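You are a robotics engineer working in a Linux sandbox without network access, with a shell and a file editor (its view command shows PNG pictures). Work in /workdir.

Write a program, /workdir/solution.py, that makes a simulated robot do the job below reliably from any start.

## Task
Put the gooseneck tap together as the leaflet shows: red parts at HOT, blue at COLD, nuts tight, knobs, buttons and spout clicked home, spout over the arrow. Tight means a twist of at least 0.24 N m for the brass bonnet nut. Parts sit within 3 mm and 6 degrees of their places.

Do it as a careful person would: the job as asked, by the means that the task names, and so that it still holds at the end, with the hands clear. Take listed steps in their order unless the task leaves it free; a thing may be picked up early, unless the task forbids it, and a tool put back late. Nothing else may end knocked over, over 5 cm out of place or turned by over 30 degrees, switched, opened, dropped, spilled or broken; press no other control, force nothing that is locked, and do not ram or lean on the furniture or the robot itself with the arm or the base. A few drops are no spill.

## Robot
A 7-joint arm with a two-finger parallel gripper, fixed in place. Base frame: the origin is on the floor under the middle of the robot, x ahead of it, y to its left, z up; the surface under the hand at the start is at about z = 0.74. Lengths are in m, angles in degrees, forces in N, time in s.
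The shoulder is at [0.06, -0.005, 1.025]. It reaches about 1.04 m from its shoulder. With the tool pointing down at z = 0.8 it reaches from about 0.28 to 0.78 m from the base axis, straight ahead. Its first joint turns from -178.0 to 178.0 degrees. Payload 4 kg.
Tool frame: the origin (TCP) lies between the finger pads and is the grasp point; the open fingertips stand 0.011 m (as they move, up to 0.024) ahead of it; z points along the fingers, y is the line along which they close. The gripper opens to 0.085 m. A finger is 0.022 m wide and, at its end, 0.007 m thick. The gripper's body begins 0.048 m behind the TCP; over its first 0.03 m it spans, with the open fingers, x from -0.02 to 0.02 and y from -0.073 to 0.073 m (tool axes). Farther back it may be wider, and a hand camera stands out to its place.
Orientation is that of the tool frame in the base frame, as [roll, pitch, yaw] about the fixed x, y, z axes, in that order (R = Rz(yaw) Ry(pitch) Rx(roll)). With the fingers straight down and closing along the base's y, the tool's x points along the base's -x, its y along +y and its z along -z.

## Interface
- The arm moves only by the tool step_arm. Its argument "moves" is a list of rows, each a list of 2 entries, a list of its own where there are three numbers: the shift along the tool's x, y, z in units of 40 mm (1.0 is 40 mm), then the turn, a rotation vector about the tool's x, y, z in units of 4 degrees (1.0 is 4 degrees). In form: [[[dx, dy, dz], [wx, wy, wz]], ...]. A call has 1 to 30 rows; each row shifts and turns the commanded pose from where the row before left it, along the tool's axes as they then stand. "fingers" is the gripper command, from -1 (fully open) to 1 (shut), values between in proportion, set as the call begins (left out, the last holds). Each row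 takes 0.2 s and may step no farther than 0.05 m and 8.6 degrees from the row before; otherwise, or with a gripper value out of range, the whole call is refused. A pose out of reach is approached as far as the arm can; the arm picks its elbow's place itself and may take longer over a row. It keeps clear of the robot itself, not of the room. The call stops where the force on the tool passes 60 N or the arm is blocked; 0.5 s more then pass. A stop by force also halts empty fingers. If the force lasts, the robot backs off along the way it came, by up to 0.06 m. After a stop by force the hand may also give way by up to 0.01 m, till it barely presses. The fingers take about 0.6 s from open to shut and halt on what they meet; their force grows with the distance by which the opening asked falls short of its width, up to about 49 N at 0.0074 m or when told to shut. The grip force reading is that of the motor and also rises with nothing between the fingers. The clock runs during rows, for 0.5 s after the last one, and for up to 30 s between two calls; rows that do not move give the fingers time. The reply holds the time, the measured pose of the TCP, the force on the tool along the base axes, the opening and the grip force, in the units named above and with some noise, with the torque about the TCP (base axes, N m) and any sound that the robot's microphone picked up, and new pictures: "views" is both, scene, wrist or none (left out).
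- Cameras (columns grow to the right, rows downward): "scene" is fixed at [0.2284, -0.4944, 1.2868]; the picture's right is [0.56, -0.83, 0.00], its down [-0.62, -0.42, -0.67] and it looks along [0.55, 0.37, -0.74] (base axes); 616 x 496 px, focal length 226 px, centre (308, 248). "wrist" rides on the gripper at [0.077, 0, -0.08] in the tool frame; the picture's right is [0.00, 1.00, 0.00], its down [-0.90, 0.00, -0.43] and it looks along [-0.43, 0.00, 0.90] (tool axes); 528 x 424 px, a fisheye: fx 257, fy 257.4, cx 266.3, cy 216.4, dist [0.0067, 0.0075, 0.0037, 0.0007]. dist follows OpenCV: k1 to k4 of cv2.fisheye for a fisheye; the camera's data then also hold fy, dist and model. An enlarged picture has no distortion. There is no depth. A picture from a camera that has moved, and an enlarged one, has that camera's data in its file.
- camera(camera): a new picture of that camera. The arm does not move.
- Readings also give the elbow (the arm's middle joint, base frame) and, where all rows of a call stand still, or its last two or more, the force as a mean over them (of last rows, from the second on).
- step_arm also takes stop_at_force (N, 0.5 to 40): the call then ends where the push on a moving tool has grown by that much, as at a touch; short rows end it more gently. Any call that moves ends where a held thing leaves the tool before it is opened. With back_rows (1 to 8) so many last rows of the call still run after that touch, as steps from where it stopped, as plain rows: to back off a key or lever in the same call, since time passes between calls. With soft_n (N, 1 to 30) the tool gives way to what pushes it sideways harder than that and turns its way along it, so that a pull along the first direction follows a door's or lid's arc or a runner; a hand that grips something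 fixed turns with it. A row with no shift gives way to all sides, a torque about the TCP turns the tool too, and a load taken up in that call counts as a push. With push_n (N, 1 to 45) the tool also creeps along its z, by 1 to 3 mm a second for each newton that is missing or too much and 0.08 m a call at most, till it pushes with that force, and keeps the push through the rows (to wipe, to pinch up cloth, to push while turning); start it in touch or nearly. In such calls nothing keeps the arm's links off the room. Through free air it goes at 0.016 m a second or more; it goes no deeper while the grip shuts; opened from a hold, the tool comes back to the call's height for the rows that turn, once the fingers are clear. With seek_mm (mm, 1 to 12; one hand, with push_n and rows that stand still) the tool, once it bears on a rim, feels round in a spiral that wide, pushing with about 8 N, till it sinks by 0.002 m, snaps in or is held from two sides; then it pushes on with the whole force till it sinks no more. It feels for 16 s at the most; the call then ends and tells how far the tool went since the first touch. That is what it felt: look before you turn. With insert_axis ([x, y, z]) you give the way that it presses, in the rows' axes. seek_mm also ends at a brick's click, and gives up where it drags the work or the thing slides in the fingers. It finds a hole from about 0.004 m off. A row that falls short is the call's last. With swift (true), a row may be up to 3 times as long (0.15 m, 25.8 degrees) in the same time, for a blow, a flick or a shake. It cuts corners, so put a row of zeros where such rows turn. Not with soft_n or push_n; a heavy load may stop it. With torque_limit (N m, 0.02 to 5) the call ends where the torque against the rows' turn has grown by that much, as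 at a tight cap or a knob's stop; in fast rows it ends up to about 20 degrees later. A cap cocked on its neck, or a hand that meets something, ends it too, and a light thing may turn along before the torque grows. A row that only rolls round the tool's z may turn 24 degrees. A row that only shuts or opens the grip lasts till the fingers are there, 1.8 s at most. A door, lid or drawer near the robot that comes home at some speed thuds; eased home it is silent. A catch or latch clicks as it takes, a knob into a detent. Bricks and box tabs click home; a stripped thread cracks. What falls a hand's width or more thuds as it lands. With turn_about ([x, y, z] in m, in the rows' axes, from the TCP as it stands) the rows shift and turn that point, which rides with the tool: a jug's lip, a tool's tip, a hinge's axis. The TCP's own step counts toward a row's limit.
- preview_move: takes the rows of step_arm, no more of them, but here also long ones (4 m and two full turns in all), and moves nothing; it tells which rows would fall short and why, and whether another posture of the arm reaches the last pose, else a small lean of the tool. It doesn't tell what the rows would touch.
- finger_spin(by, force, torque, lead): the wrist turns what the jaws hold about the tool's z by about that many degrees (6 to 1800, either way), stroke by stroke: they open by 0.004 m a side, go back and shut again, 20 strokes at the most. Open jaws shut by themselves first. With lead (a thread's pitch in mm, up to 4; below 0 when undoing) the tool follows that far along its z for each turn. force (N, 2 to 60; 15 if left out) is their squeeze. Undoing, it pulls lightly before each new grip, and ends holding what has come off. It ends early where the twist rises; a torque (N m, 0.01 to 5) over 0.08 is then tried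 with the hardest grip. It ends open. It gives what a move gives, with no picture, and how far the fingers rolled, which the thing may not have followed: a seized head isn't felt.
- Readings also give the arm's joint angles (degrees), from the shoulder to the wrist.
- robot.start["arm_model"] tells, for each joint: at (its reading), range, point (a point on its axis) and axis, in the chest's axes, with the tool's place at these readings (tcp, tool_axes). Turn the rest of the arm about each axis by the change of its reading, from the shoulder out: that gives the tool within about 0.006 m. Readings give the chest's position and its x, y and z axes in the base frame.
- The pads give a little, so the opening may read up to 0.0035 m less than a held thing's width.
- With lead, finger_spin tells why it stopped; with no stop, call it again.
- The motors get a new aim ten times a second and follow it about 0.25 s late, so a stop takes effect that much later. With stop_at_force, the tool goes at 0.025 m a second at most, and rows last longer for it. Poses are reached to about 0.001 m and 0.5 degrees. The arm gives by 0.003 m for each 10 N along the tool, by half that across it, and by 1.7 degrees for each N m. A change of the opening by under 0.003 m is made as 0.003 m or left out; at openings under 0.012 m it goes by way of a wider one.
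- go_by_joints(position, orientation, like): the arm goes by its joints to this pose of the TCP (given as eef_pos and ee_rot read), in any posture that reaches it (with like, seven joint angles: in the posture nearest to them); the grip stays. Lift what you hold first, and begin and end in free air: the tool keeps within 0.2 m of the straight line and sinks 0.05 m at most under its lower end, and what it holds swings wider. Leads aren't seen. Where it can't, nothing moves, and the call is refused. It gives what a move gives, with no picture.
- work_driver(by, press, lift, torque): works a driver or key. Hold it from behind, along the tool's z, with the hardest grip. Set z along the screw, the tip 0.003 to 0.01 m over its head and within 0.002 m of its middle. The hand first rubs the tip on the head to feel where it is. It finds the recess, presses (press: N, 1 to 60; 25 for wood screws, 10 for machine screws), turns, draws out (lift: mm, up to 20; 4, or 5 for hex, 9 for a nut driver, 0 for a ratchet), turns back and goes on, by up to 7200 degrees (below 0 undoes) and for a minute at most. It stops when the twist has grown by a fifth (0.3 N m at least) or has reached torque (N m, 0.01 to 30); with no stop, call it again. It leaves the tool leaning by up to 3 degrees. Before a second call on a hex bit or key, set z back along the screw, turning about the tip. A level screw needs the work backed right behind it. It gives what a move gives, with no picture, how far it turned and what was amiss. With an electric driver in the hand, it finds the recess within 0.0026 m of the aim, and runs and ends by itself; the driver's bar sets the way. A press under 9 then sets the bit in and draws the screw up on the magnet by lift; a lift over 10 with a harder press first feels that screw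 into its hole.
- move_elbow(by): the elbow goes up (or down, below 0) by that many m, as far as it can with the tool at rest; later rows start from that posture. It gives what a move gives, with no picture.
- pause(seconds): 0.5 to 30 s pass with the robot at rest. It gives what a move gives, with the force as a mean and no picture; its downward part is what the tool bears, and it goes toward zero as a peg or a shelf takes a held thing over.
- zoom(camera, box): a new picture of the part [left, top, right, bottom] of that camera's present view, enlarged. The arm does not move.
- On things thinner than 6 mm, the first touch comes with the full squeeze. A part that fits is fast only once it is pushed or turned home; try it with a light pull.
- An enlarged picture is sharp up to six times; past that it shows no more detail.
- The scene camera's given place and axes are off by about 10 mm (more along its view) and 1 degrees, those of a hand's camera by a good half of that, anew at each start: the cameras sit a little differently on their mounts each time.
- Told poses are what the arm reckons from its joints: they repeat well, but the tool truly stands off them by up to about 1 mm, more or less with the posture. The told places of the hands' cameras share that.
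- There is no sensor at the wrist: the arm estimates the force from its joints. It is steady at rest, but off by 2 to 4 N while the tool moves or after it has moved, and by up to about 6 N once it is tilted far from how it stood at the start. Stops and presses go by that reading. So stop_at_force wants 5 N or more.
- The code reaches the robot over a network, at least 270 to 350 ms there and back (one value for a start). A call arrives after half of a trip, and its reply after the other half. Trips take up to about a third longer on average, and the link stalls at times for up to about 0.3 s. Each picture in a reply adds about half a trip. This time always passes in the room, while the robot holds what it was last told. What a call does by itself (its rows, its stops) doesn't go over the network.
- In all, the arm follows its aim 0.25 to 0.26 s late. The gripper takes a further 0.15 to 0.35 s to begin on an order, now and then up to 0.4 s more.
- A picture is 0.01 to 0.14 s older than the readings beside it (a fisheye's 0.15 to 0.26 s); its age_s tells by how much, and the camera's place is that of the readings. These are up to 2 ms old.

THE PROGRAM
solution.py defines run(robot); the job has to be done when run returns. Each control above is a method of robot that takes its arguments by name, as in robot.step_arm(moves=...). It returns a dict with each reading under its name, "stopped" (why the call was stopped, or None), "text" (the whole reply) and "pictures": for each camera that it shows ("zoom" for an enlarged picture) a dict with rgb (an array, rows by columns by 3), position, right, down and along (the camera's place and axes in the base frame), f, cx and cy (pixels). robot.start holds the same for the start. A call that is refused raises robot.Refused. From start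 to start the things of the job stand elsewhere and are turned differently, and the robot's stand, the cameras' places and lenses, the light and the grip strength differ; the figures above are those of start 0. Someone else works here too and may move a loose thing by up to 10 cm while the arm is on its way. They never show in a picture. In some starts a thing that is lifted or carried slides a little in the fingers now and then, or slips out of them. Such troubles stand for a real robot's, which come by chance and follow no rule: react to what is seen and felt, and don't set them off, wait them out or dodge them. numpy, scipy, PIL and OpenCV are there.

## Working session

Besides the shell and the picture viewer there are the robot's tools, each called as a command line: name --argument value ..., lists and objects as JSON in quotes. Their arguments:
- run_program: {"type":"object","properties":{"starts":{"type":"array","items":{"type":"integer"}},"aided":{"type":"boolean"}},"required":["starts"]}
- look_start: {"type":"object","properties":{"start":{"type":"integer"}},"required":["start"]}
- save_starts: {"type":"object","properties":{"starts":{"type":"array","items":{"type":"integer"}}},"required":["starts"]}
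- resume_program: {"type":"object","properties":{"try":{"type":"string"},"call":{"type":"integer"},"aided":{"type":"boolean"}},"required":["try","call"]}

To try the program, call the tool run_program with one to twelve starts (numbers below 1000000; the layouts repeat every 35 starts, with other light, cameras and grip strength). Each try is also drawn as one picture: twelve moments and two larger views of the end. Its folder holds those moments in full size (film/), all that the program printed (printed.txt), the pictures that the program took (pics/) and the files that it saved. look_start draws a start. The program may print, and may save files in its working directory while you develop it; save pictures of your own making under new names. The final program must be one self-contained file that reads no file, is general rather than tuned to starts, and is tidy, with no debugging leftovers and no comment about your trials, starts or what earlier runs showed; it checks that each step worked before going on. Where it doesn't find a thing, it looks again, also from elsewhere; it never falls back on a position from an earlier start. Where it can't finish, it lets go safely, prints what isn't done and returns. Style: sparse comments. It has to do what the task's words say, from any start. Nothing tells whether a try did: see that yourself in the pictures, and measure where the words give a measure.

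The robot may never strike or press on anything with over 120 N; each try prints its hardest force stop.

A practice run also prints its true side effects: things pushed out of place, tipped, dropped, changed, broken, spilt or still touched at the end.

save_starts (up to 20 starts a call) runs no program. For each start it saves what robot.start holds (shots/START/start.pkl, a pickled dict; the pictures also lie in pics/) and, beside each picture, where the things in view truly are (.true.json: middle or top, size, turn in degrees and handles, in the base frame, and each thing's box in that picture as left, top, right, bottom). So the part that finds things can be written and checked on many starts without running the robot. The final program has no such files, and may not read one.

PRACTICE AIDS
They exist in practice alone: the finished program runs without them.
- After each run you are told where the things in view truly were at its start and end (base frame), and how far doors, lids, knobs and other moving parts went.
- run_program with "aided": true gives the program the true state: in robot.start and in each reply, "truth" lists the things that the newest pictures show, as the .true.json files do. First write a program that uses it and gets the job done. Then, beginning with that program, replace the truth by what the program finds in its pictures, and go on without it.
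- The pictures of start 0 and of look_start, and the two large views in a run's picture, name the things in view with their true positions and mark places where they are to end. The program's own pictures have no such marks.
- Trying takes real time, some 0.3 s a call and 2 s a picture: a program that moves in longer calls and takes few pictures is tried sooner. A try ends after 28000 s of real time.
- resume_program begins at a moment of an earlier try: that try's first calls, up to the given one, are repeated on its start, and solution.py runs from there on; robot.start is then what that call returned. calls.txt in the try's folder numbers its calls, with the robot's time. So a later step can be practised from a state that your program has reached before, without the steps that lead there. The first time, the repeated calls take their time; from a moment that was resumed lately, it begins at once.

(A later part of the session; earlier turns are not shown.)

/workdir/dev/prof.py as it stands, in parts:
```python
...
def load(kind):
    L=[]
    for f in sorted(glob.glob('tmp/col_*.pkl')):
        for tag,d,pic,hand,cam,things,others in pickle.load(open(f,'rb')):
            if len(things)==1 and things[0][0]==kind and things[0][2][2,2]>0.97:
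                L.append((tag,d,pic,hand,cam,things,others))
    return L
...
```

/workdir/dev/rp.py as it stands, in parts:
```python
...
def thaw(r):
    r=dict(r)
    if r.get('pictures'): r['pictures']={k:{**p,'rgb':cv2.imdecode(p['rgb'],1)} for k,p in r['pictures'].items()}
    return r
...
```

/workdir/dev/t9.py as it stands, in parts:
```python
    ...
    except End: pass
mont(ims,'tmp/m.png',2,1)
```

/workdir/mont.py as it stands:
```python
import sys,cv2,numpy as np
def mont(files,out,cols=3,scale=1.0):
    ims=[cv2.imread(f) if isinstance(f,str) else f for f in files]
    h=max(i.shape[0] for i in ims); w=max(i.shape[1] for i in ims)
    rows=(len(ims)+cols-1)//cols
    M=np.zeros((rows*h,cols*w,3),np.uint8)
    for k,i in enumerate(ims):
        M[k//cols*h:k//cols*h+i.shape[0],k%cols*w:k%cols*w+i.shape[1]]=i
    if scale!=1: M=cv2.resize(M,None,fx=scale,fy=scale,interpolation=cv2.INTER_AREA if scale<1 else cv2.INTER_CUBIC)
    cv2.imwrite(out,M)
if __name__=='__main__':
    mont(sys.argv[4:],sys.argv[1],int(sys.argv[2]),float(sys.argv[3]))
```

```bash
cd /workdir && cat build.py dev/hook.py dev/x_offset.py dev/rp.py; ls dev runs | head -100
```

```text
import sys,glob,re
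src=''.join(open(f).read() for f in sorted(glob.glob('src/[a-z]_*.py')))
if 'final' in sys.argv:
    src=''.join(l for l in src.splitlines(True) if not l.lstrip().startswith('trace('))
else:
    for f in sys.argv[1:]: src+='\n\n'+open(f).read()
    src+=open('dev/hook.py').read()
compile(src,'solution.py','exec')
open('solution.py','w').write(src); print(len(src.splitlines()),'lines')


# ================= DEV ONLY
import pickle as _pickle, traceback as _tb, time as _time
np.set_printoptions(precision=4, suppress=True, linewidth=200)
_LOG = []
_TRUTH = {}
def _fmt(a):
    if isinstance(a, (float, np.floating)): return f'{a:.3g}' if abs(a) < 1 else f'{a:.1f}'
    if isinstance(a, (list, tuple)): return '[' + ' '.join(_fmt(x) for x in a) + ']'
    return str(a)
def trace(*a):
    if a == ('',): return
    line = f'[{len(_LOG)}] ' + ' '.join(_fmt(x) for x in a)
    if 'REPLAY' in globals(): print(line)
    else:
        with open('trace.txt', 'a') as f: f.write(line + '\n')
def _truth(part):
    c = [t for t in _TRUTH.get('now', []) if part.kind in t['name'] and (part.colour or '') in t['name'] and 'centre' in t and not (part.kind == 'spout' and 'collar' in t['name'])]
    if not c: return ''
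    sk = SKINS[part.kind]; m = part.pose((sk.min(0) + sk.max(0)) / 2)
    t = min(c, key=lambda t: np.linalg.norm(t['centre'] - m))
    yaw = f" yaw {wrap(bearing(part.pose.R[:, 0]) + 90 - t['yaw']):.0f}" if part.kind == 'spout' else ''
    return f"| err {((m - t['centre']) / MM).round(0)} tilt {angle(part.pose.axis, Z):.0f}/{t.get('tilt')}" + yaw
class _Spy:
    def __init__(s, robot):
        s.r = robot; s.start = robot.start; s.Refused = robot.Refused; s.keep(robot.start)
        s.first = s.strip(robot.start)
    def keep(s, r):
        if r.get('truth'): _TRUTH['now'] = r['truth']
    def strip(s, r):
        r = dict(r)
        if r.get('pictures'):
            r['pictures'] = {k: {**p, 'rgb': cv2.imencode('.png', p['rgb'], [cv2.IMWRITE_PNG_COMPRESSION, 1])[1]} for k, p in r['pictures'].items()}
        return r
    def __getattr__(s, name):
        def call(**k):
            try: r = getattr(s.r, name)(**k)
            except s.r.Refused as e:
                _LOG.append((name, k, str(e))); trace('REFUSED', name, str(e)[:200]); raise
            s.keep(r); _LOG.append((name, k, s.strip(r) if 'REPLAY' not in globals() else None))
            if r.get('stopped'): trace('   stopped:', r['stopped'][:90], r.get('eef_pos'), r.get('wrist_force'))
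            for l in r['text'].splitlines():
                if l.startswith('heard') or 'out of reach' in l: trace('   ', l[:150])
            return r
        return call
_run = run
def run(robot):
    spy = _Spy(robot); t = _time.process_time()
    try: _run(spy)
    except Exception:
        if 'REPLAY' in globals(): raise
        print(_tb.format_exc()[-700:]); trace(_tb.format_exc())
    finally:
        if 'REPLAY' not in globals():
            trace('cpu', _time.process_time() - t)
            _pickle.dump((spy.first, _LOG), open('log.pkl', 'wb'))
if '_inject' not in globals():
    def _inject(job, tool): return ()
_rng = np.random.default_rng(int(abs(np.random.default_rng().random()) * 1e6))
_done = set()
def _inject(job, tool):
    key = (str(job.arm.held), len(job.scene.things()) - len(job.scene.loose))
    if key in _done: return ()
    _done.add(key)
    a = _rng.uniform(0, 360); d = turn(a * Z) @ X * _rng.uniform(2, 3.2) * MM
    tool.p += d
    return ('INJECT', d / MM)
import sys,pickle,time,glob,json,os; sys.path.insert(0,'.')
REPLAY=True
_src=''.join(open(f).read() for f in sorted(glob.glob('src/[a-z]_*.py')))
if 'def run(' not in _src: _src+='\ndef run(robot): pass\n'
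open('tmp/all.py','w').write(_src+open('dev/hook.py').read())
exec(compile(open('tmp/all.py').read(),'tmp/all.py','exec'))
from mont import mont
class End(BaseException): pass
def thaw(r):
    r=dict(r)
    if r.get('pictures'): r['pictures']={k:{**p,'rgb':cv2.imdecode(p['rgb'],1)} for k,p in r['pictures'].items()}
    return r
class Replay:
    class Refused(Exception): pass
    def __init__(s,d,stop=None):
        first,s.log=pickle.load(open(f'runs/{d}/log.pkl','rb')); s.start=thaw(first); s.i=0; s.stop=stop or len(s.log)
    def __getattr__(s,name):
        def call(**k):
            if s.i>=s.stop or s.log[s.i][0]!=name: raise End(f'{s.i} {name}')
            r=s.log[s.i][2]; s.i+=1
            if isinstance(r,str): raise s.Refused(r)
            return thaw(r)
        return call
def quiet():
    global trace
    trace=lambda *a:None
def draw(v,things,others=(),text=''):
    I=np.ascontiguousarray((255*(v.rgb/255)**0.7).astype(np.uint8)[...,::-1])
    if things:
      P,_=v.outline(things,others)
      for u in v.pixel(P): cv2.circle(I,(int(u[0]*16),int(u[1]*16)),14,(0,255,0),-1,cv2.LINE_AA,4)
    if text: cv2.putText(I,text,(5,22),0,0.7,(0,255,255),2)
    return I
def kind_of(t):
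    n=t['name']
    return next((k for k in ('cartridge','collar','nut','knob','button','spout') if k in n),None), next((c for c in ('red','blue') if c in n),None)
dev:
collect.py
e1.py
e10.py
e11.py
e2.py
e3.py
e4.py
e5.py
e6.py
e7.py
e8.py
e9.py
hook.py
lib0.py
lib1.py
load.py
m1.py
m1b.py
m2.py
m3.py
m4.py
m5.py
m6.py
m7.py
mount0.npy
mount0b.npy
prof.py
rp.py
s1.py
s2.py
t1.py
t2.py
t3.py
t4.py
t5.py
t6.py
t7.py
t8.py
t9.py
tri.py
vis.py
x_offset.py

runs:
001_start0
003_start0
004_start0
005_start0
006_start0
007_start0
008_start0
009_start0
010_start0
011_start0
012_start0
013_start0
014_start0
015_start0
016_start0
017_start0
017_start19
017_start4
017_start7
018_start0
018_start1
018_start10
018_start19
018_start2
018_start3
018_start4
018_start5
018_start6
018_start7
018_start8
018_start9
019_start0
019_start19
019_start2
020_start1
020_start19
020_start3
020_start4
020_start5
020_start6
020_start7
020_start8
021_start1
021_start19
021_start3
021_start8
```

```bash
cd /workdir && cat runs/021_start19/trace.txt | cut -c1-190 | awk -F'[][]' '$2>=95' | head -230
```

```text
[95] insert nut cost 0.427 [-3. -0. -5.] yaw 100.0
[98] held nut 0.848 [ 0.0952 -0.7391 -0.3497] [-0.0606 -0.1144 -0.0058] | err [-1. -1. -1.] tilt 0/0
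[98] target 0.9 [-0.6231 -0.031   0.    ] [26.4 52.0 -3.4 56.3 3.2 67.0 -4.4]
[98]  INJECT [-1.9658 -1.0873  0.    ]
[100]    stopped: stopped in row 24: the force on the tool changed by as much as was asked; the commanded po [0.678 0.323 0.84] [-0.9 -0.7 -0.5]
[100] inserted [ 0.2568 -0.1271  6.8526]
[101]    stopped: stopped in row 3: it sank and bears again, or is held from two sides; the commanded pose i [0.681 0.325 0.836] [-1.3 -1.9 0.4]
[101] sought [2.6568 1.1729 3.1526] stopped in row 3: it sank and bears again, or is held from two sides; the commanded pose is now the measured one [-1.3 -1.9 0.4]
[102] PROBLEM the nut did not go in
[102] insert nut cost 0.436 [-3. -0. -5.] yaw 100.0
[105] held nut 0.891 [-0.598   0.0068  2.9192] [-0.0242  0.5336 -0.0019] | err [-1. -1. -1.] tilt 0/0
[105] target 0.904 [-0.0789 -0.1496  0.    ] [26.4 52.1 -3.3 56.4 3.2 66.9 -4.4]
[107] inserted [-0.4361  0.0765  0.3085]
[110] sight nut 0.9 [-0.7246 -0.3214  0.    ] [  0.   0. 100.] | err [-1. -0. -1.] tilt 0/0
[113] spin [-0.2527  0.4958 -2.743 ] 890.0
[114]    stopped: the twist at the wrist rose to the torque asked for [0.679 0.324 0.828] [-1.5 -1.8 -1.3]
[114] spin [ 0.0473  0.4958 -4.743 ] 552.0
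[115] pick knob [0.6682 0.0007 0.7542] 0 cost 2.26e-05 [-1.  0.  0.] 66.0 None
[118] revisit knob 0.878 [-1.6248  1.6023  0.    ] | err [-1.  0. -1.] tilt 0/0
[121] revisit knob 0.84 [-0.1753 -0.0251  0.    ] | err [-2.  0. -1.] tilt 0/0
[122] gripped 45.4 [0.8 56.1 1.3 69.0 -1.2 54.9 0.8]
[123] insert knob cost 0.0118 [ 0. -0. -0.] yaw -180.0
[126] held knob 0.723 [ 0.1925 -0.0844 -0.3006] [0.0337 0.082  0.    ] | err [-1. -0. -1.] tilt 0/0
[126] target 0.833 [-0.3756 -0.1445  0.    ] [40.9 51.2 -7.9 57.6 6.5 71.6 -2.9]
[126]  INJECT [1.3787 2.2676 0.    ]
[128]    stopped: stopped in row 9: the force on the tool changed by as much as was asked; the commanded pos [0.537 0.47 0.873] [-3.6 -2.0 -0.3]
[128] inserted [ 0.0984  0.1311 23.9013]
[129]    stopped: stopped in row 3: it sank and bears again, or is held from two sides; the commanded pose i [0.535 0.467 0.85] [-3.0 -1.2 0.8]
[129] sought [-1.4016 -2.4689  0.4013] stopped in row 3: it sank and bears again, or is held from two sides; the commanded pose is now the measured one [-3.0 -1.2 0.8]
[132] sight knob 0.868 [-0.36   -0.5601  0.    ] [  -0.   -0. -180.] | err [-1. -1. -1.] tilt 0/0
[138]     heard: snap
[138] pressed True [-0.2759  0.3874 -1.0743] deep 12.0 [-3.6 -3.  18.2]
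[140] pick knob [0.699  0.1507 0.7542] 0 cost 0.831 [-24.   0.  -5.] 66.0 None
[143] revisit knob 0.904 [-2.0038  0.8064  0.    ] | err [-2. -0. -1.] tilt 0/0
[146] revisit knob 0.828 [-0.1207  0.2327  0.    ] | err [-2. -0. -1.] tilt 0/0
[147] gripped 46.1 [15.7 59.4 3.7 61.4 -1.3 54.7 -23.2]
[148] insert knob cost 0.417 [-3. -0. -5.] yaw 170.0
[151] held knob 0.738 [ 0.1088  0.8185 -0.457 ] [-0.0519 -0.5555 -0.0058] | err [-1. -1. -1.] tilt 1/0
[151] target 0.832 [-0.4957 -0.036   0.    ] [25.9 52.1 -4.5 55.5 4.3 67.7 -5.1]
[151]  INJECT [ 3.0975 -0.3605  0.    ]
[153]    stopped: stopped in row 8: the force on the tool changed by as much as was asked; the commanded pos [0.684 0.325 0.873] [-2.3 -3.2 0.1]
[153] inserted [ 0.0487  0.5366 23.2409]
[154]    stopped: stopped in row 3: it sank and bears again, or is held from two sides; the commanded pose i [0.68 0.325 0.85] [-2.3 -0.5 0.4]
[154] sought [-3.7513  0.6366  0.2409] stopped in row 3: it sank and bears again, or is held from two sides; the commanded pose is now the measured one [-2.3 -0.5 0.4]
[157] sight knob 0.824 [-1.116  -0.0392  0.    ] [  0.   0. 170.] | err [-2. -0. -1.] tilt 0/0
[167]     heard: snap
[167] pressed True [-0.7527 -0.1042 -0.8743] deep 28.0 [-5.3 -3.3 36.1]
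[169] pick red button [0.2752 0.6556 0.7462] 0 cost 0.000269 [-2.  0.  0.] 44.0 None
[172] revisit red button 0.968 [-0.5356  0.7366 -0.    ] | err [-0. -1. -1.] tilt 0/0
[175] revisit red button 0.947 [-0.265   0.1829 -0.    ] | err [-1. -0. -1.] tilt 0/0
[176] gripped 24.1 [69.7 69.0 -7.8 39.5 7.8 71.8 -4.9]
[177] insert red button cost 0.0186 [ 0. -0. -0.] yaw 110.0
[178] PROBLEM the part slipped out of the fingers
[181] identify red [0.3265 0.6226 0.7539] standing red button 0.423
[181]     lying red button 0.468
[181]     leaning red button 0.473 13.3
[184] identify red [0.3275 0.6204 0.7539] standing red button 0.485
[184]     lying red button 0.524
[184]     leaning red button 0.578 31.6
[184]   listed red button 0.524 [0.3251 0.6233 0.7498] 61.8 | err [-2.  1. -2.] tilt 62/90
[184] pick red button [0.3251 0.6233 0.7498] 61.8 cost 6.5 [-116.    0.   17.] 44.0 None
[187] revisit red button 0.553 [ 0.4381  0.4221 -0.    ] | err [-1.  2. -2.] tilt 62/90
[190] revisit red button 0.557 [-0.0077 -0.6037  0.    ] | err [-1.  1. -2.] tilt 62/90
[192] gripped 24.1 [57.7 60.7 -1.2 60.9 -18.4 54.1 -98.9]
[193] insert red button cost 3.8 [-20.   0. -45.] yaw 160.0
[196]    wide 0.588 0.589
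[196] held red button 0.588 [ 1.6024  0.9156 -2.9293] [-0.0095 -0.6408 -0.0019] | err [-0. -2.  0.] tilt 1/39
[196] target 0.826 [ 0.7357 -0.0175  0.    ] [86.4 41.5 44.1 111.6 42.0 -5.1 -78.6]
[196]  INJECT [0.4144 2.7861 0.    ]
[198]    stopped: stopped in row 6: the force on the tool changed by as much as was asked; the commanded pos [0.528 0.468 0.881] [-2.2 -2.8 2.2]
[198] inserted [-0.2631 -0.0356  7.7528]
[199]    stopped: stopped in row 3: it sank and bears again, or is held from two sides; the commanded pose i [0.526 0.463 0.877] [-0.3 -2.7 2.1]
[199] sought [-2.2631 -4.4356  4.2528] stopped in row 3: it sank and bears again, or is held from two sides; the commanded pose is now the measured one [-0.3 -2.7 2.1]
[200] PROBLEM the red button did not go in
[200] insert red button cost 3.8 [-20.   0. -46.] yaw 160.0
[203]    wide 0.553 0.553
[203] held red button 0.553 [ 1.6693  0.3012 -2.1123] [-0.01   -0.3382 -0.0029] | err [-1. -2.  3.] tilt 0/38
[203] target 0.831 [ 0.2026 -0.0441  0.    ] [87.3 42.6 45.3 112.2 36.3 -6.6 -73.9]
[205]    stopped: stopped in row 6: the force on the tool changed by as much as was asked; the commanded pos [0.527 0.464 0.879] [-1.1 -3.8 1.5]
[205] inserted [-0.397  -0.7904  8.774 ]
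[206] sought [-1.197  -3.1904  6.774 ] chest axes: [[1.0, 0.0, 0.0002], [0.0, 1.0, 0.0001], [-0.0002, -0.0001, 1.0]] [-3.4 -1.0 8.8]
[207] PROBLEM the red button did not go in
[207] insert red button cost 3.9 [-20.   0. -46.] yaw 160.0
[210]    wide 0.464 0.558
[210] held red button 0.558 [-4.7166 -0.9907  6.7567] [-0.007  13.9832 -0.0024] | err [-0.  0. -5.] tilt 14/38
[210] target 0.828 [0.2073 0.1325 0.    ] [87.9 43.4 45.7 112.4 30.2 -7.0 -68.6]
[210] PROBLEM the red button has swung in the fingers
[210] set down red button [[0.3884 0.3459 0.7389] 40 0] cost 3.6 [ -7.   0. -32.]
[212] held red button 0.647 [ 0.8938  0.1098 -1.0992] [-0.0012 -0.2549  0.0013] | err [-1. -2. -4.] tilt 0/47
[214]    stopped: stopped in row 11: the force on the tool changed by as much as was asked; the commanded po [0.385 0.344 0.774] [-0.7 -1.3 0.7]
[216] unwinding [82.2 34.1 42.0 138.5 40.3 -24.2 -54.5]
[222] identify red [0.3832 0.3394 0.7539] standing red button 0.971
[222]   listed red button 0.971 [0.3826 0.3379 0.7462] 0 | err [-0. -1. -1.] tilt 0/0
[222] pick red button [0.3826 0.3379 0.7462] 0 cost 0.000736 [3. 0. 0.] 44.0 None
[225] revisit red button 0.964 [-0.0551 -0.0703  0.    ] | err [-0. -1. -1.] tilt 0/0
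[228] revisit red button 0.956 [ 0.0613 -0.028   0.    ] | err [-0. -1. -1.] tilt 0/0
[229] gripped 24.1 [42.9 42.6 -4.6 101.6 4.9 36.1 -0.3]
[230] insert red button cost 0.0264 [0. 0. 0.] yaw 130.0
[233] held red button 0.811 [-0.5998  0.3413  0.717 ] [ 0.071  -0.8411  0.0006] | err [-1. -1. -3.] tilt 1/0
[233] target 0.815 [-0.2861 -0.2849  0.    ] [42.5 50.4 -3.9 57.2 2.8 72.7 -0.8]
[235] inserted [-0.0699  0.2995 -0.5253]
[238] sight red button 0.957 [-0.4919  0.1284  0.    ] [  0.   0. 130.] | err [-1. -1. -1.] tilt 0/0
[243]     heard: snap
[243] pressed True [ 0.0241 -0.2126 -0.7936] deep 8.0 [-2.9 -5.  15.5]
[245] pick blue button [0.2385 0.4862 0.7462] 0 cost 0.792 [-0.  0. -5.] 44.0 None
[248] revisit blue button 0.965 [-0.5899 -0.1271  0.    ] | err [ 0. -1. -1.] tilt 0/0
[251] revisit blue button 0.914 [0.0401 0.1412 0.    ] | err [ 0. -1. -1.] tilt 0/0
[252] gripped 23.8 [64.3 45.1 -8.6 96.3 10.6 34.4 -8.6]
[253] insert blue button cost 0.409 [-3.  0. -5.] yaw 90.0
[256] held blue button 0.803 [-0.2817 -0.1413  0.2812] [ 0.0438 -0.5885  0.0046] | err [-1. -1. -1.] tilt 1/0
[256] target 0.798 [-0.4706 -0.3039  0.    ] [27.5 51.3 -0.6 55.5 0.6 68.3 -2.7]
[256]  INJECT [1.5091 2.7124 0.    ]
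[258]    stopped: stopped in row 9: the force on the tool changed by as much as was asked; the commanded pos [0.681 0.328 0.882] [-1.6 -1.1 -1.1]
[258] inserted [-0.319   0.9791  4.4842]
[259] sought [-1.319  -1.5209 -0.2158] chest axes: [[1.0, 0.0, 0.0003], [0.0, 1.0, 0.0003], [-0.0003, -0.0003, 1.0]] [-4.8 -9.0 9.5]
[262] sight blue button 0.958 [-0.1773  0.1241  0.    ] [ 0.  0. 90.] | err [-1. -1. -1.] tilt 0/0
[270]     heard: snap
[270] pressed True [ 0.4473 -0.3042 -1.0936] deep 20.0 [-5.4 -3.2 27. ]
[272] pick collar [0.5535 0.2012 0.7547] 0 cost 1.3 [-3.  0.  0.] 70.0 None
[275] revisit collar 0.87 [-1.1772  0.3853  0.    ] | err [-2. -0. -1.] tilt 0/0
[278] revisit collar 0.865 [-0.2539  0.0174  0.    ] | err [-2. -0. -1.] tilt 0/0
[279] gripped 49.3 [22.4 48.9 0.1 87.8 0.3 43.4 -2.6]
[280] insert collar cost 1.8 [-71.  -0.   0.] yaw 80.0
[283] held collar 0.732 [ 0.1274 -0.0988 -0.5267] [-0.243  -0.4765 -0.0016] | err [-1.  0. -1.] tilt 1/1
[283] target 0.803 [-0.3746  0.529   0.    ] [43.6 59.0 12.2 45.9 -10.8 76.4 -69.3]
[283]  INJECT [-0.9414  1.9488  0.    ]
[285]    stopped: stopped in row 8: the force on the tool changed by as much as was asked; the commanded pos [0.607 0.398 0.845] [-2.0 1.2 -1.1]
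[285] inserted [ 0.8446  0.0542 32.027 ]
[286]    stopped: stopped in row 3: it sank and bears again, or is held from two sides; the commanded pose i [0.607 0.396 0.813] [-1.9 -0.7 0.8]
[286] sought [ 1.1446 -1.7458  0.127 ] stopped in row 3: it sank and bears again, or is held from two sides; the commanded pose is now the measured one [-1.9 -0.7 0.8]
[289] sight collar 0.796 [-0.1267  0.5018  0.    ] [ 0.  0. 80.] | err [-1.  0. -1.] tilt 0/0
[289] pick spout [0.8973 0.2603 0.8001] 0.867 cost 11.8 [137.  -1.  54.] 39.0 None
[294] revisit spout 0.507 [ 1.3732 -0.5219  0.3821] | err [ 0. -0. -4.] tilt 2/1 yaw -1
[297] revisit spout 0.561 [-0.3022 -0.0157  1.2292] | err [ 0. -1. -3.] tilt 3/1 yaw -0
[299] gripped 18.4 [35.5 77.6 17.0 33.7 44.5 46.1 92.3]
[300]    stopped: stopped in row 6: the arm was blocked; the commanded pose is now the measured one [0.895 0.261 0.837] [1.8 0.3 -2.3]
[300] PROBLEM the arm was held up on its way
[300] set down spout [[0.7209 0.1129 0.7389] 340 -93] cost 4.8 [-26.   0. -39.]
[304]    wide 0.585 0.585
[304] held spout 0.585 [-1.4862  1.2641  2.6587] [ 0.148  -2.1414 -0.5877] | err [ 1. -2. -1.] tilt 91/92 yaw 97
[306]    stopped: stopped in row 7: the force on the tool changed by as much as was asked; the commanded pos [0.734 0.0625 0.765] [-1.7 -0.8 -0.6]
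[308] unwinding [40.6 51.2 35.7 102.9 -4.5 0.1 -39.5]
[314] identify other [0.7315 0.1081 0.7539] standing None 0
[314]     lying spout 0.634
[314]     leaning spout 0.692 92.6
[314]   listed spout 0.634 [0.7676 0.0582 0.7553] 93.4 | err [ 1.  1. -1.] tilt 93/93 yaw -174
[314] pick spout [0.7676 0.0582 0.7553] 93.4 cost 6.6 [-25.   0. -46.] 39.0 None
[317] revisit spout 0.673 [ 0.5117 -1.015   0.    ] | err [ 1. -0. -1.] tilt 93/93 yaw -173
[320] revisit spout 0.547 [-0.4461 -0.4532 -0.    ] | err [ 0. -1. -1.] tilt 93/93 yaw -173
[322] gripped 18.7 [40.5 61.0 37.7 101.0 -3.8 -10.7 -44.4]
[324] held spout 0.635 [-0.1771  0.2835  1.5767] [ 0.0429 -1.3186 -0.2469] | err [ 1. -1. -1.] tilt 92/94 yaw -174
[324] insert spout cost 4.8 [98. -0. 46.] yaw 0
[328] held spout 0.641 [-0.0513 -0.1734  0.3269] [0.275  0.6787 0.4233] | err [ 0. -0. -3.] tilt 1/2 yaw -0
[328] target 0.648 [0.5922 0.1878 0.    ] [58.3 61.1 9.0 39.9 37.0 87.6 77.3]
[328]  INJECT [1.3349 2.0361 0.    ]
[330]    stopped: stopped in row 10: the force on the tool changed by as much as was asked; the commanded po [0.6 0.408 0.918] [-2.1 -2.6 -1.1]
[330] inserted [ 0.6576  0.023  24.9405]
[331]    stopped: stopped in row 3: it sank and bears again, or is held from two sides; the commanded pose i [0.6 0.404 0.891] [-2.7 -1.6 -1.2]
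[331] sought [ 0.3576 -4.177  -1.5595] stopped in row 3: it sank and bears again, or is held from two sides; the commanded pose is now the measured one [-2.7 -1.6 -1.2]
[334] sight spout 0.554 [-0.9956 -1.8179  0.38  ] [ 2.1 -1.   0.7] | err [-0. -1. -1.] tilt 2/3 yaw -0
[337] sight spout 0.809 [-1.9956 -2.2367 -1.589 ] [ 2.8 -2.4  1.2] | err [-2. -2. -4.] tilt 4/3 yaw 0
[341] sight spout 0.76 [-1.2117 -1.2013 -0.6716] [ 1.1 -1.1 -6.4] | err [-5.  5. -1.] tilt 2/3 yaw -7
[343] sight spout 0.761 [-1.26   -1.1118 -0.7706] [ 0.9 -1.   1.5] | err [-5.  4. -1.] tilt 1/3 yaw -5
[345] sight spout 0.755 [-1.1496 -1.2582 -0.6283] [ 1.2 -1.2 -0.7] | err [-5.  4. -2.] tilt 2/3 yaw -7
[346]    stopped: stopped in row 5: the force on the tool changed by as much as was asked; the commanded pos [0.608 0.396 0.925] [-1.0 -0.7 -0.2]
[351]     heard: snap
[351] pressed True [ 2.3857  3.1916 -1.0993] deep 20.0 [ 0.6  2.2 19.2]
[355] sight spout 0.807 [-0.3931 -0.5039 -1.1214] [ 0.8 -0.8  5.5] | err [-2. -1. -3.] tilt 1/0 yaw -0
[355] PROBLEM the spout is not home over the arrow
[356] sight spout 0.829 [-0.4076 -0.5375 -1.2602] [ 0.8 -0.8  5.7] | err [-2. -2. -3.] tilt 1/0 yaw -0
[358] sight spout 0.822 [-0.1089 -0.3462 -1.2759] [ 1.  -1.   5.7] | err [-2. -1. -3.] tilt 1/0 yaw -0
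[364] sight spout 0.744 [-0.1395  0.5872 -0.8119] [-0.4 -0.3  2.9] | err [-4.  2. -1.] tilt 0/0 yaw -3
[366] sight spout 0.759 [-0.1323  0.6568 -0.862 ] [-0.3 -0.2  2.6] | err [-4.  2. -1.] tilt 0/0 yaw -3
[368] sight spout 0.782 [-0.3552  0.3376 -0.9581] [ 0.2 -0.6 12.3] | err [ 3. -4. -2.] tilt 1/0 yaw 6
[370] sight spout 0.744 [ 0.0152 -0.0859 -0.427 ] [ 0.6 -1.6 12.6] | err [ 4. -5. -2.] tilt 2/0 yaw 7
[372]    stopped: stopped in row 5: the force on the tool changed by as much as was asked; the commanded pos [0.613 0.396 0.924] [2.7 0.2 -1.3]
[382]    stopped: stopped in row 4: the arm was blocked; the commanded pose is now the measured one [0.613 0.396 0.924] [1.1 -0.4 -0.3]
[382] pressed False [ 5.3857  0.5916 -0.5993] deep 0.1 [-15.5  -5.7   0.7]
[386] sight spout 0.753 [-0.1871 -0.1823 -0.7875] [ 0.  -0.4  8.2] | err [ 0. -2. -1.] tilt 0/0 yaw 2
[386] PROBLEM the spout is not home over the arrow
[387] sight spout 0.759 [-0.1136 -0.1228 -0.8143] [-0.  -0.4  8.2] | err [ 0. -2. -1.] tilt 0/0 yaw 2
[390] sight spout 0.812 [-0.1998 -0.4036 -0.9927] [ 0.8 -0.7  5.5] | err [-2. -1. -2.] tilt 1/0 yaw -0
[394] sight spout 0.745 [ 0.0589  0.4547 -0.8578] [-0.6 -0.3  3.2] | err [-3.  2. -1.] tilt 1/0 yaw -3
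[396] sight spout 0.762 [-0.2092  0.0514 -0.9549] [ 0.7 -1.1  8.1] | err [-0. -2. -2.] tilt 1/0 yaw 2
[398] sight spout 0.731 [ 0.0391  0.029  -0.7382] [ 0.3 -0.6 10.6] | err [ 3. -3. -2.] tilt 1/0 yaw 5
[400] sight spout 0.757 [ 0.1076  0.0945 -0.2916] [ 0.3 -1.3 12.5] | err [ 4. -4. -2.] tilt 1/0 yaw 7
[402]    stopped: stopped in row 4: the force on the tool changed by as much as was asked; the commanded pos [0.614 0.395 0.925] [4.3 -0.6 -2.0]
[413]    stopped: stopped in row 3: the arm was blocked; the commanded pose is now the measured one [0.615 0.396 0.924] [1.6 0.2 -0.8]
[413] pressed False [ 7.0857  0.3916 -0.3993] deep 0.2 [-21.   -4.2   0.7]
[417] sight spout 0.741 [-0.0469 -0.2492 -1.059 ] [ 0.1 -0.4  6.9] | err [-1. -2. -2.] tilt 0/0 yaw 1
[417] PROBLEM the spout is not home over the arrow
[417] pick spout [0.6075 0.3956 0.8524] 0 cost 7.5 [96. -0. 47.] 39.0 None
[419]     out of reach, approached as far as the arm can: row 10 (row 10: joint 6 at its end (1 is at the shoulder); short by 0.005 m and 3.0 degrees)
[419] PROBLEM the arm was held up on its way
[419] unwinding [43.5 55.9 0.9 22.6 6.0 117.4 20.9]
[420]     out of reach, approached as far as the arm can: row 1 (row 1: joint 6 at its end (1 is at the shoulder); short by 0.007 m and 1.0 degrees)
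[422] pick spout [0.6075 0.3956 0.8524] 0 cost 10.3 [-94.   0.  47.] 39.0 None
[425] revisit spout 0.354 [ 2.276  -3.1033 -0.    ] | err [ 0. -3. -0.] tilt 0/0 yaw -1
[428] revisit spout 0.42 [-0.5206  0.0254  0.    ] | err [-0. -3. -0.] tilt 0/0 yaw -2
[429] gripped 18.7 [12.9 68.3 -12.9 38.8 -33.8 85.0 -72.3]
[430]    stopped: stopped in row 6: the arm was blocked; the commanded pose is now the measured one [0.609 0.393 0.883] [-2.4 -0.3 0.5]
[430] PROBLEM the arm was held up on its way
[430] set down spout [[0.4733 0.2611 0.7389] 60 -93] cost 5.6 [ 21.   0. -46.]
[431]    stopped: stopped in row 3: the arm was blocked; the commanded pose is now the measured one [0.609 0.393 0.884] [-4.1 -1.5 -0.4]
[431] PROBLEM the arm was held up on its way
[431] set down spout [[0.4167 0.3176 0.7389] 60 -93] cost 5.6 [ 12.   0. -46.]
[432]    stopped: stopped in row 3: the arm was blocked; the commanded pose is now the measured one [0.61 0.393 0.886] [-7.8 -3.4 -3.4]
[432] PROBLEM the arm was held up on its way
[432] set down spout [[0.5016 0.2329 0.7389] 0 -93] cost 5.6 [-31.   0. -46.]
[433]    stopped: stopped in row 3: the arm was blocked; the commanded pose is now the measured one [0.61 0.393 0.887] [-9.2 -3.3 -6.9]
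[433] PROBLEM the arm was held up on its way
[433] set down spout [[0.5299 0.2046 0.7389] 60 -93] cost 5.6 [ 30.   0. -46.]
[434]    stopped: stopped in row 3: the arm was blocked; the commanded pose is now the measured one [0.61 0.393 0.889] [-11.5 -7.1 -5.9]
[434] PROBLEM the arm was held up on its way
[434] set down spout [[0.445  0.2894 0.7389] 0 -93] cost 5.6 [-39.   0. -46.]
[435]    stopped: stopped in row 3: the arm was blocked; the commanded pose is now the measured one [0.61 0.393 0.89] [-26.3 -15.7 -4.9]
[435] PROBLEM the arm was held up on its way
[435] set down spout [[0.5582 0.1764 0.7389] 0 -93] cost 5.6 [-23.   0. -46.]
[436]    stopped: stopped in row 3: the arm was blocked; the commanded pose is now the measured one [0.61 0.393 0.891] [-13.6 -8.1 -4.9]
[436] PROBLEM the arm was held up on its way
[436] set down spout [[0.36   0.3742 0.7389] 60 -93] cost 5.7 [  3.   0. -46.]
[437]    stopped: stopped in row 3: the arm was blocked; the commanded pose is now the measured one [0.61 0.393 0.892] [-22.4 -13.4 -4.9]
[437] PROBLEM the arm was held up on its way
[437] set down spout [[0.445  0.2894 0.7389] 100 -93] cost 5.7 [ 57.  -0. -46.]
[438]    stopped: stopped in row 2: the arm was blocked; the commanded pose is now the measured one [0.61 0.393 0.893] [-14.0 -7.1 -5.8]
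[438] PROBLEM the arm was held up on its way
[438] set down spout [[0.4805 0.1551 0.7389] 20 -93] cost 5.7 [ -6.   0. -46.]
[439]    stopped: stopped in row 3: the arm was blocked; the commanded pose is now the measured one [0.61 0.393 0.895] [-18.5 -10.3 -5.3]
[439] PROBLEM the arm was held up on its way
[439] set down spout [[0.3955 0.2398 0.7389] 20 -93] cost 5.7 [-20.   0. -46.]
```

View /workdir/start0/pics/000_scene.png

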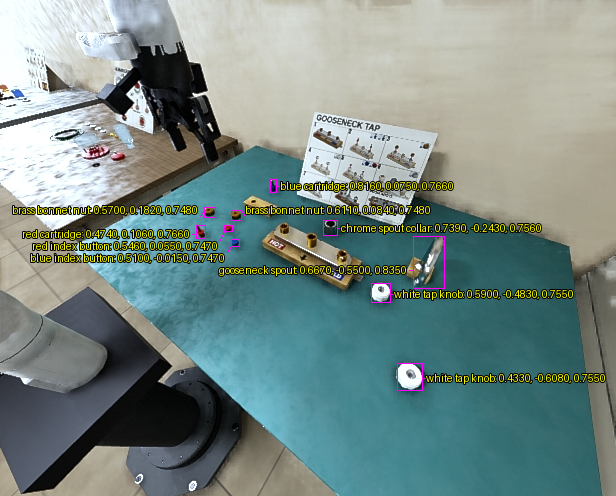

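```bash
cd /workdir && tail -22 runs/021_start19/trace.txt | cut -c1-190; echo; for s in 1 3 8; do echo == $s; grep -n "spout" runs/021_start$s/trace.txt | cut -c1-170 | tail -32; done
```

```text
[438] set down spout [[0.4805 0.1551 0.7389] 20 -93] cost 5.7 [ -6.   0. -46.]
[439]    stopped: stopped in row 3: the arm was blocked; the commanded pose is now the measured one [0.61 0.393 0.895] [-18.5 -10.3 -5.3]
[439] PROBLEM the arm was held up on its way
[439] set down spout [[0.3955 0.2398 0.7389] 20 -93] cost 5.7 [-20.   0. -46.]
[440]    stopped: stopped in row 2: the arm was blocked; the commanded pose is now the measured one [0.61 0.393 0.896] [-12.8 -8.3 -5.1]
[440] PROBLEM the arm was held up on its way
[440] set down spout [[0.3884 0.3459 0.7389] 100 -93] cost 5.7 [ 47.  -0. -46.]
[441]    stopped: stopped in row 3: the arm was blocked; the commanded pose is now the measured one [0.61 0.393 0.897] [-14.2 -10.6 -4.0]
[441] PROBLEM the arm was held up on its way
[441] set down spout [[0.3636 0.3211 0.7389] 20 -93] cost 5.7 [-30.   0. -46.]
[442]    stopped: stopped in row 3: the arm was blocked; the commanded pose is now the measured one [0.609 0.393 0.898] [-14.1 -10.7 -7.0]
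[442] PROBLEM the arm was held up on its way
[442] set down spout [[0.6148 0.1198 0.7389] 0 -93] cost 5.7 [-16.   0. -46.]
[443]    stopped: stopped in row 2: the arm was blocked; the commanded pose is now the measured one [0.609 0.393 0.899] [-11.8 -8.1 -7.0]
[443] PROBLEM the arm was held up on its way
[443] set down spout [[0.4733 0.2611 0.7389] 60 -93] cost 5.5 [ 21.   0. -46.]
[444]    stopped: stopped in row 2: the arm was blocked; the commanded pose is now the measured one [0.609 0.393 0.901] [-10.2 -6.8 -7.8]
[444] set down spout [[0.4167 0.3176 0.7389] 60 -93] cost 5.5 [ 12.   0. -46.]
[445]    stopped: stopped in row 2: the arm was blocked; the commanded pose is now the measured one [0.609 0.393 0.901] [-9.4 -8.2 -8.1]
[445] set down spout [[0.5016 0.2329 0.7389] 0 -93] cost 5.6 [-31.   0. -46.]
[446]    stopped: stopped in row 2: the arm was blocked; the commanded pose is now the measured one [0.609 0.393 0.903] [-9.5 -9.7 -8.4]
[446] cpu 93.6

== 1
2:[21] spout 0.696 [ 0.7244 -0.3979  0.7419] -178.4 0.598
157:[233] pick spout [ 0.7238 -0.3978  0.8014] 0.598 cost 7.7 [122.  -1.  47.] 39.0 None
158:[238] revisit spout 0.566 [-4.4146 -3.2864 -0.2319] | err [ 1. -1. -2.] tilt 2/1 yaw -2
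159:[241] revisit spout 0.556 [-0.1638 -0.4005  0.6227] | err [ 1. -1. -2.] tilt 1/1 yaw -0
161:[245] held spout 0.711 [0.3884 0.4044 0.5121] [0.0833 0.0794 0.4593] | err [-0. -2. -2.] tilt 1/1 yaw -1
162:[245] insert spout cost 5.1 [101.   0.  47.] yaw 0
163:[248] held spout 0.634 [ 0.1169  0.3657 -1.0267] [ 0.4413 -0.168  -0.5469] | err [ 1. -0. -2.] tilt 1/0 yaw -0
170:[254] sight spout 0.613 [-2.1829 -1.3707 -0.8267] [-0.2 -1.8  0.7] | err [ 0. -1. -1.] tilt 2/3 yaw 1
171:[257] sight spout 0.765 [-2.803  -0.5704 -1.2494] [ 0.6 -3.4  1.1] | err [-1. -1. -3.] tilt 3/3 yaw 1
172:[261] sight spout 0.713 [-1.7221 -0.7057 -0.7588] [ 0.4 -1.8  6. ] | err [ 1. -5. -1.] tilt 2/3 yaw 5
173:[263] sight spout 0.741 [-1.7333 -0.7425 -0.8992] [  0.6  -1.7 -17.9] | err [ 3. 11. -1.] tilt 2/3 yaw -13
174:[265] sight spout 0.731 [-1.6119 -0.361  -0.4885] [ 0.2 -1.3 17. ] | err [ 3. -4. -0.] tilt 1/2 yaw 4
175:[267] sight spout 0.73 [-1.7843 -0.6891 -0.8152] [  0.8  -1.6 -16.3] | err [ 3. 11. -1.] tilt 2/3 yaw -12
178:[276] sight spout 0.741 [-0.3775 -0.511  -1.2496] [ 0.3 -1.7 13.2] | err [-1. -2. -2.] tilt 2/0 yaw 1
179:[276] PROBLEM the spout is not home over the arrow
180:[277] sight spout 0.745 [-0.4741 -0.566  -1.3237] [ 0.3 -1.9 12.8] | err [-2. -1. -3.] tilt 2/0 yaw 1
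181:[279] sight spout 0.72 [-0.4621 -0.4614 -0.9559] [ 0.3 -1.5 13.2] | err [-1. -2. -2.] tilt 2/0 yaw 1
183:[285] sight spout 0.731 [-0.2782 -0.2142 -0.4887] [ 0.2 -1.8 15.3] | err [-1. -3. -3.] tilt 2/0 yaw 3
184:[287] sight spout 0.771 [-0.2096 -0.1587 -1.054 ] [ 0.1 -0.9 -0.1] | err [-0. -3. -3.] tilt 1/0 yaw 4
188:[296] sight spout 0.8 [-0.8708 -0.5368 -1.4247] [ 0.  -1.8 -2.4] | err [-1. -1. -3.] tilt 2/0 yaw 2
== 3
179:[280] revisit spout 0.589 [-0.111   0.2127 -0.034 ] | err [ 0. -2. -2.] tilt 1/1 yaw -0
181:[284] held spout 0.644 [ 0.3851  0.2522 -1.079 ] [-0.299   0.0869 -0.2218] | err [ 0. -2. -2.] tilt 2/1 yaw -0
182:[284] insert spout cost 5.1 [74. -0. 47.] yaw 10.0
183:[287] held spout 0.666 [ 5.3831  0.025  -1.1828] [-0.0446  3.3511 -0.124 ] | err [ 0. -1. -2.] tilt 3/4 yaw -1
188:[292] sight spout 0.478 [-2.5929 -0.6395 -0.0159] [ 0.9 -1.5  9.4] | err [ 0. -1.  0.] tilt 2/3 yaw -0
193:[298] sight spout 0.538 [-1.1412 -0.3885 -1.2997] [ 0.7 -1.2  8.9] | err [ 2.  0. -1.] tilt 1/3 yaw -1
194:[300] sight spout 0.843 [-2.3078 -0.3887 -1.0707] [ 0.3 -2.9 10.2] | err [-0. -1. -2.] tilt 3/3 yaw 0
195:[304] sight spout 0.75 [-1.7234 -0.3156 -0.4748] [-0.2 -1.6  4.8] | err [ 0.  4. -1.] tilt 2/3 yaw -5
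196:[306] sight spout 0.776 [-1.774  -0.3253 -0.5049] [-0.3 -1.7  9.2] | err [ 2. -4. -1.] tilt 2/3 yaw 5
197:[308] sight spout 0.78 [-1.6083  0.1338 -0.653 ] [ -0.2  -1.2 -10.4] | err [ 2.  6. -0.] tilt 1/3 yaw -6
198:[310] sight spout 0.797 [-1.5534 -0.0333 -0.468 ] [-0.2 -1.5  0.4] | err [ 1.  5. -0.] tilt 1/3 yaw -5
201:[319] sight spout 0.844 [-0.248  -0.2598 -1.1712] [ 0.1 -1.2  6.4] | err [-1. -0. -2.] tilt 1/0 yaw 1
202:[319] PROBLEM the spout is not home over the arrow
203:[320] sight spout 0.828 [-0.2708 -0.2264 -1.2478] [ 0.2 -1.2  6.4] | err [-1. -0. -2.] tilt 1/0 yaw 1
204:[322] sight spout 0.844 [-0.4456 -0.2887 -1.2345] [ 0.1 -1.2  6.5] | err [-1. -0. -2.] tilt 1/0 yaw 1
206:[328] sight spout 0.803 [-0.3046  0.2494 -0.5962] [-0.2 -0.7  9.3] | err [ 1. -3. -2.] tilt 1/0 yaw 3
207:[330] sight spout 0.817 [-0.1114  0.0348 -0.7007] [ 0.1 -0.5 -8.3] | err [ 1.  4. -2.] tilt 1/0 yaw -6
208:[332] sight spout 0.801 [-0.0759 -0.0247 -0.5942] [-0.   0.1 -0.2] | err [ 1.  5. -1.] tilt 0/0 yaw -6
212:[342] sight spout 0.856 [-0.1356 -0.0684 -1.1329] [ 0.2 -1.4  5.7] | err [ 0. -0. -2.] tilt 1/0 yaw -0
213:[342] PROBLEM the spout is not home over the arrow
214:[343] sight spout 0.83 [-0.1213 -0.05   -1.17  ] [ 0.2 -1.3  5.8] | err [ 0. -1. -2.] tilt 1/0 yaw 0
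215:[345] sight spout 0.829 [-0.4255 -0.0495 -1.2718] [ 0.2 -1.3  5.8] | err [-0. -0. -2.] tilt 1/0 yaw 0
217:[351] sight spout 0.805 [ 0.6922 -0.0485 -0.5125] [-0.2  0.4  0.3] | err [ 1.  5. -1.] tilt 0/0 yaw -5
220:[360] sight spout 0.833 [-0.5049 -0.06   -1.1289] [ 0.2 -1.2  5.9] | err [-0. -1. -2.] tilt 1/0 yaw 0
221:[360] PROBLEM the spout is not home over the arrow
222:[361] sight spout 0.847 [-0.5097 -0.0574 -1.2243] [ 0.2 -1.2  5.9] | err [-0. -1. -2.] tilt 1/0 yaw 0
223:[363] sight spout 0.841 [-0.6292  0.0227 -1.2336] [ 0.2 -1.4  5.9] | err [-0. -1. -2.] tilt 1/0 yaw 0
225:[369] sight spout 0.809 [-0.2173  0.0633 -0.5097] [-0.1 -0.   0.7] | err [ 0.  4. -1.] tilt 0/0 yaw -5
226:[371] sight spout 0.792 [-0.546  -0.0542 -0.4665] [-0.1 -0.8  7.5] | err [ 0. -2. -2.] tilt 1/0 yaw 2
227:[373] sight spout 0.806 [-0.5788 -0.0581 -0.674 ] [-0.2 -0.2 -7.7] | err [ 0.  4. -1.] tilt 0/0 yaw -5
228:[375] sight spout 0.807 [-0.6629 -0.2793 -0.565 ] [-0.1 -0.8  7.6] | err [ 0. -2. -2.] tilt 1/0 yaw 3
231:[384] sight spout 0.862 [-0.4968  0.0311 -1.4327] [ 0.1 -1.2 -2.2] | err [-0. -0. -2.] tilt 1/0 yaw 0
== 8
2:[21] spout 0.731 [ 0.772  -0.4005  0.7427] -178.9 0.97
167:[269] pick spout [ 0.771  -0.4002  0.8022] 0.97 cost 8.4 [130.  -1.  47.] 39.0 None
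168:[274] revisit spout 0.54 [-2.7118 -1.6487  0.057 ] | err [ 0. -1. -1.] tilt 4/1 yaw -3
169:[277] revisit spout 0.481 [-0.1451 -0.4121  0.0678] | err [ 0. -2. -1.] tilt 5/1 yaw -3
171:[281] held spout 0.652 [ 0.6026 -0.0251  0.1485] [-0.4499 -4.4239 -1.4368] | err [-0. -1. -1.] tilt 0/1 yaw -1
172:[281] insert spout cost 4.7 [108.  -1.  42.] yaw 0
173:[284] held spout 0.68 [ 0.2857 -0.1031 -1.2066] [-1.541  -1.0915 -0.7691] | err [-1. -1. -1.] tilt 1/1 yaw 0
180:[290] sight spout 0.566 [-2.3366  0.0027  0.2507] [ 0.3 -1.7  1.3] | err [ 0. -1.  1.] tilt 2/3 yaw 1
181:[293] sight spout 0.826 [-2.8479 -0.3179 -1.3388] [ 0.3 -3.5  1.2] | err [-1. -1. -3.] tilt 4/3 yaw 1
182:[297] sight spout 0.757 [-2.3721  0.1367 -1.0808] [  0.7  -2.2 -12.9] | err [-0. 12. -1.] tilt 2/3 yaw -13
183:[299] sight spout 0.737 [-1.9599  0.2119 -0.6881] [-0.1 -1.8  5.5] | err [-2.  8. -0.] tilt 2/2 yaw -8
184:[301] sight spout 0.716 [-1.8397 -0.3502 -0.8268] [ 0.8 -2.3 -4.1] | err [-2. 11. -1.] tilt 2/3 yaw -13
185:[303] sight spout 0.713 [-1.7968  0.2143 -0.6193] [  0.9  -1.5 -26.3] | err [ 4. 34.  0.] tilt 2/2 yaw -39
188:[315] sight spout 0.607 [-0.3643 -0.0151 -0.049 ] [ 0.9 -1.1 -1.5] | err [-14.  32.   0.] tilt 1/0 yaw -40
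```

```bash
cd /workdir && cat mont.py; cat > dev/v1.py <<'E'
exec(open('dev/rp.py').read())
import sys
d=sys.argv[1]; calls=[int(a) for a in sys.argv[2:]]
first,log=pickle.load(open(f'runs/{d}/log.pkl','rb'))
ims=[]
for c in calls:
    name,k,r=log[c-1]
    r=thaw(r); p=list(r['pictures'].values())[0]
    I=np.ascontiguousarray((255*(p['rgb']/255)**0.7).astype(np.uint8)[...,::-1]); cv2.putText(I,str(c),(5,22),0,0.7,(0,255,255),2)
    ims.append(I)
mont(ims,'tmp/m.png',3)
E
python3 dev/v1.py 021_start19 294 297 328 334 337 341
```

```text
import sys,cv2,numpy as np
def mont(files,out,cols=3,scale=1.0):
    ims=[cv2.imread(f) if isinstance(f,str) else f for f in files]
    h=max(i.shape[0] for i in ims); w=max(i.shape[1] for i in ims)
    rows=(len(ims)+cols-1)//cols
    M=np.zeros((rows*h,cols*w,3),np.uint8)
    for k,i in enumerate(ims):
        M[k//cols*h:k//cols*h+i.shape[0],k%cols*w:k%cols*w+i.shape[1]]=i
    if scale!=1: M=cv2.resize(M,None,fx=scale,fy=scale,interpolation=cv2.INTER_AREA if scale<1 else cv2.INTER_CUBIC)
    cv2.imwrite(out,M)
if __name__=='__main__':
    mont(sys.argv[4:],sys.argv[1],int(sys.argv[2]),float(sys.argv[3]))
```

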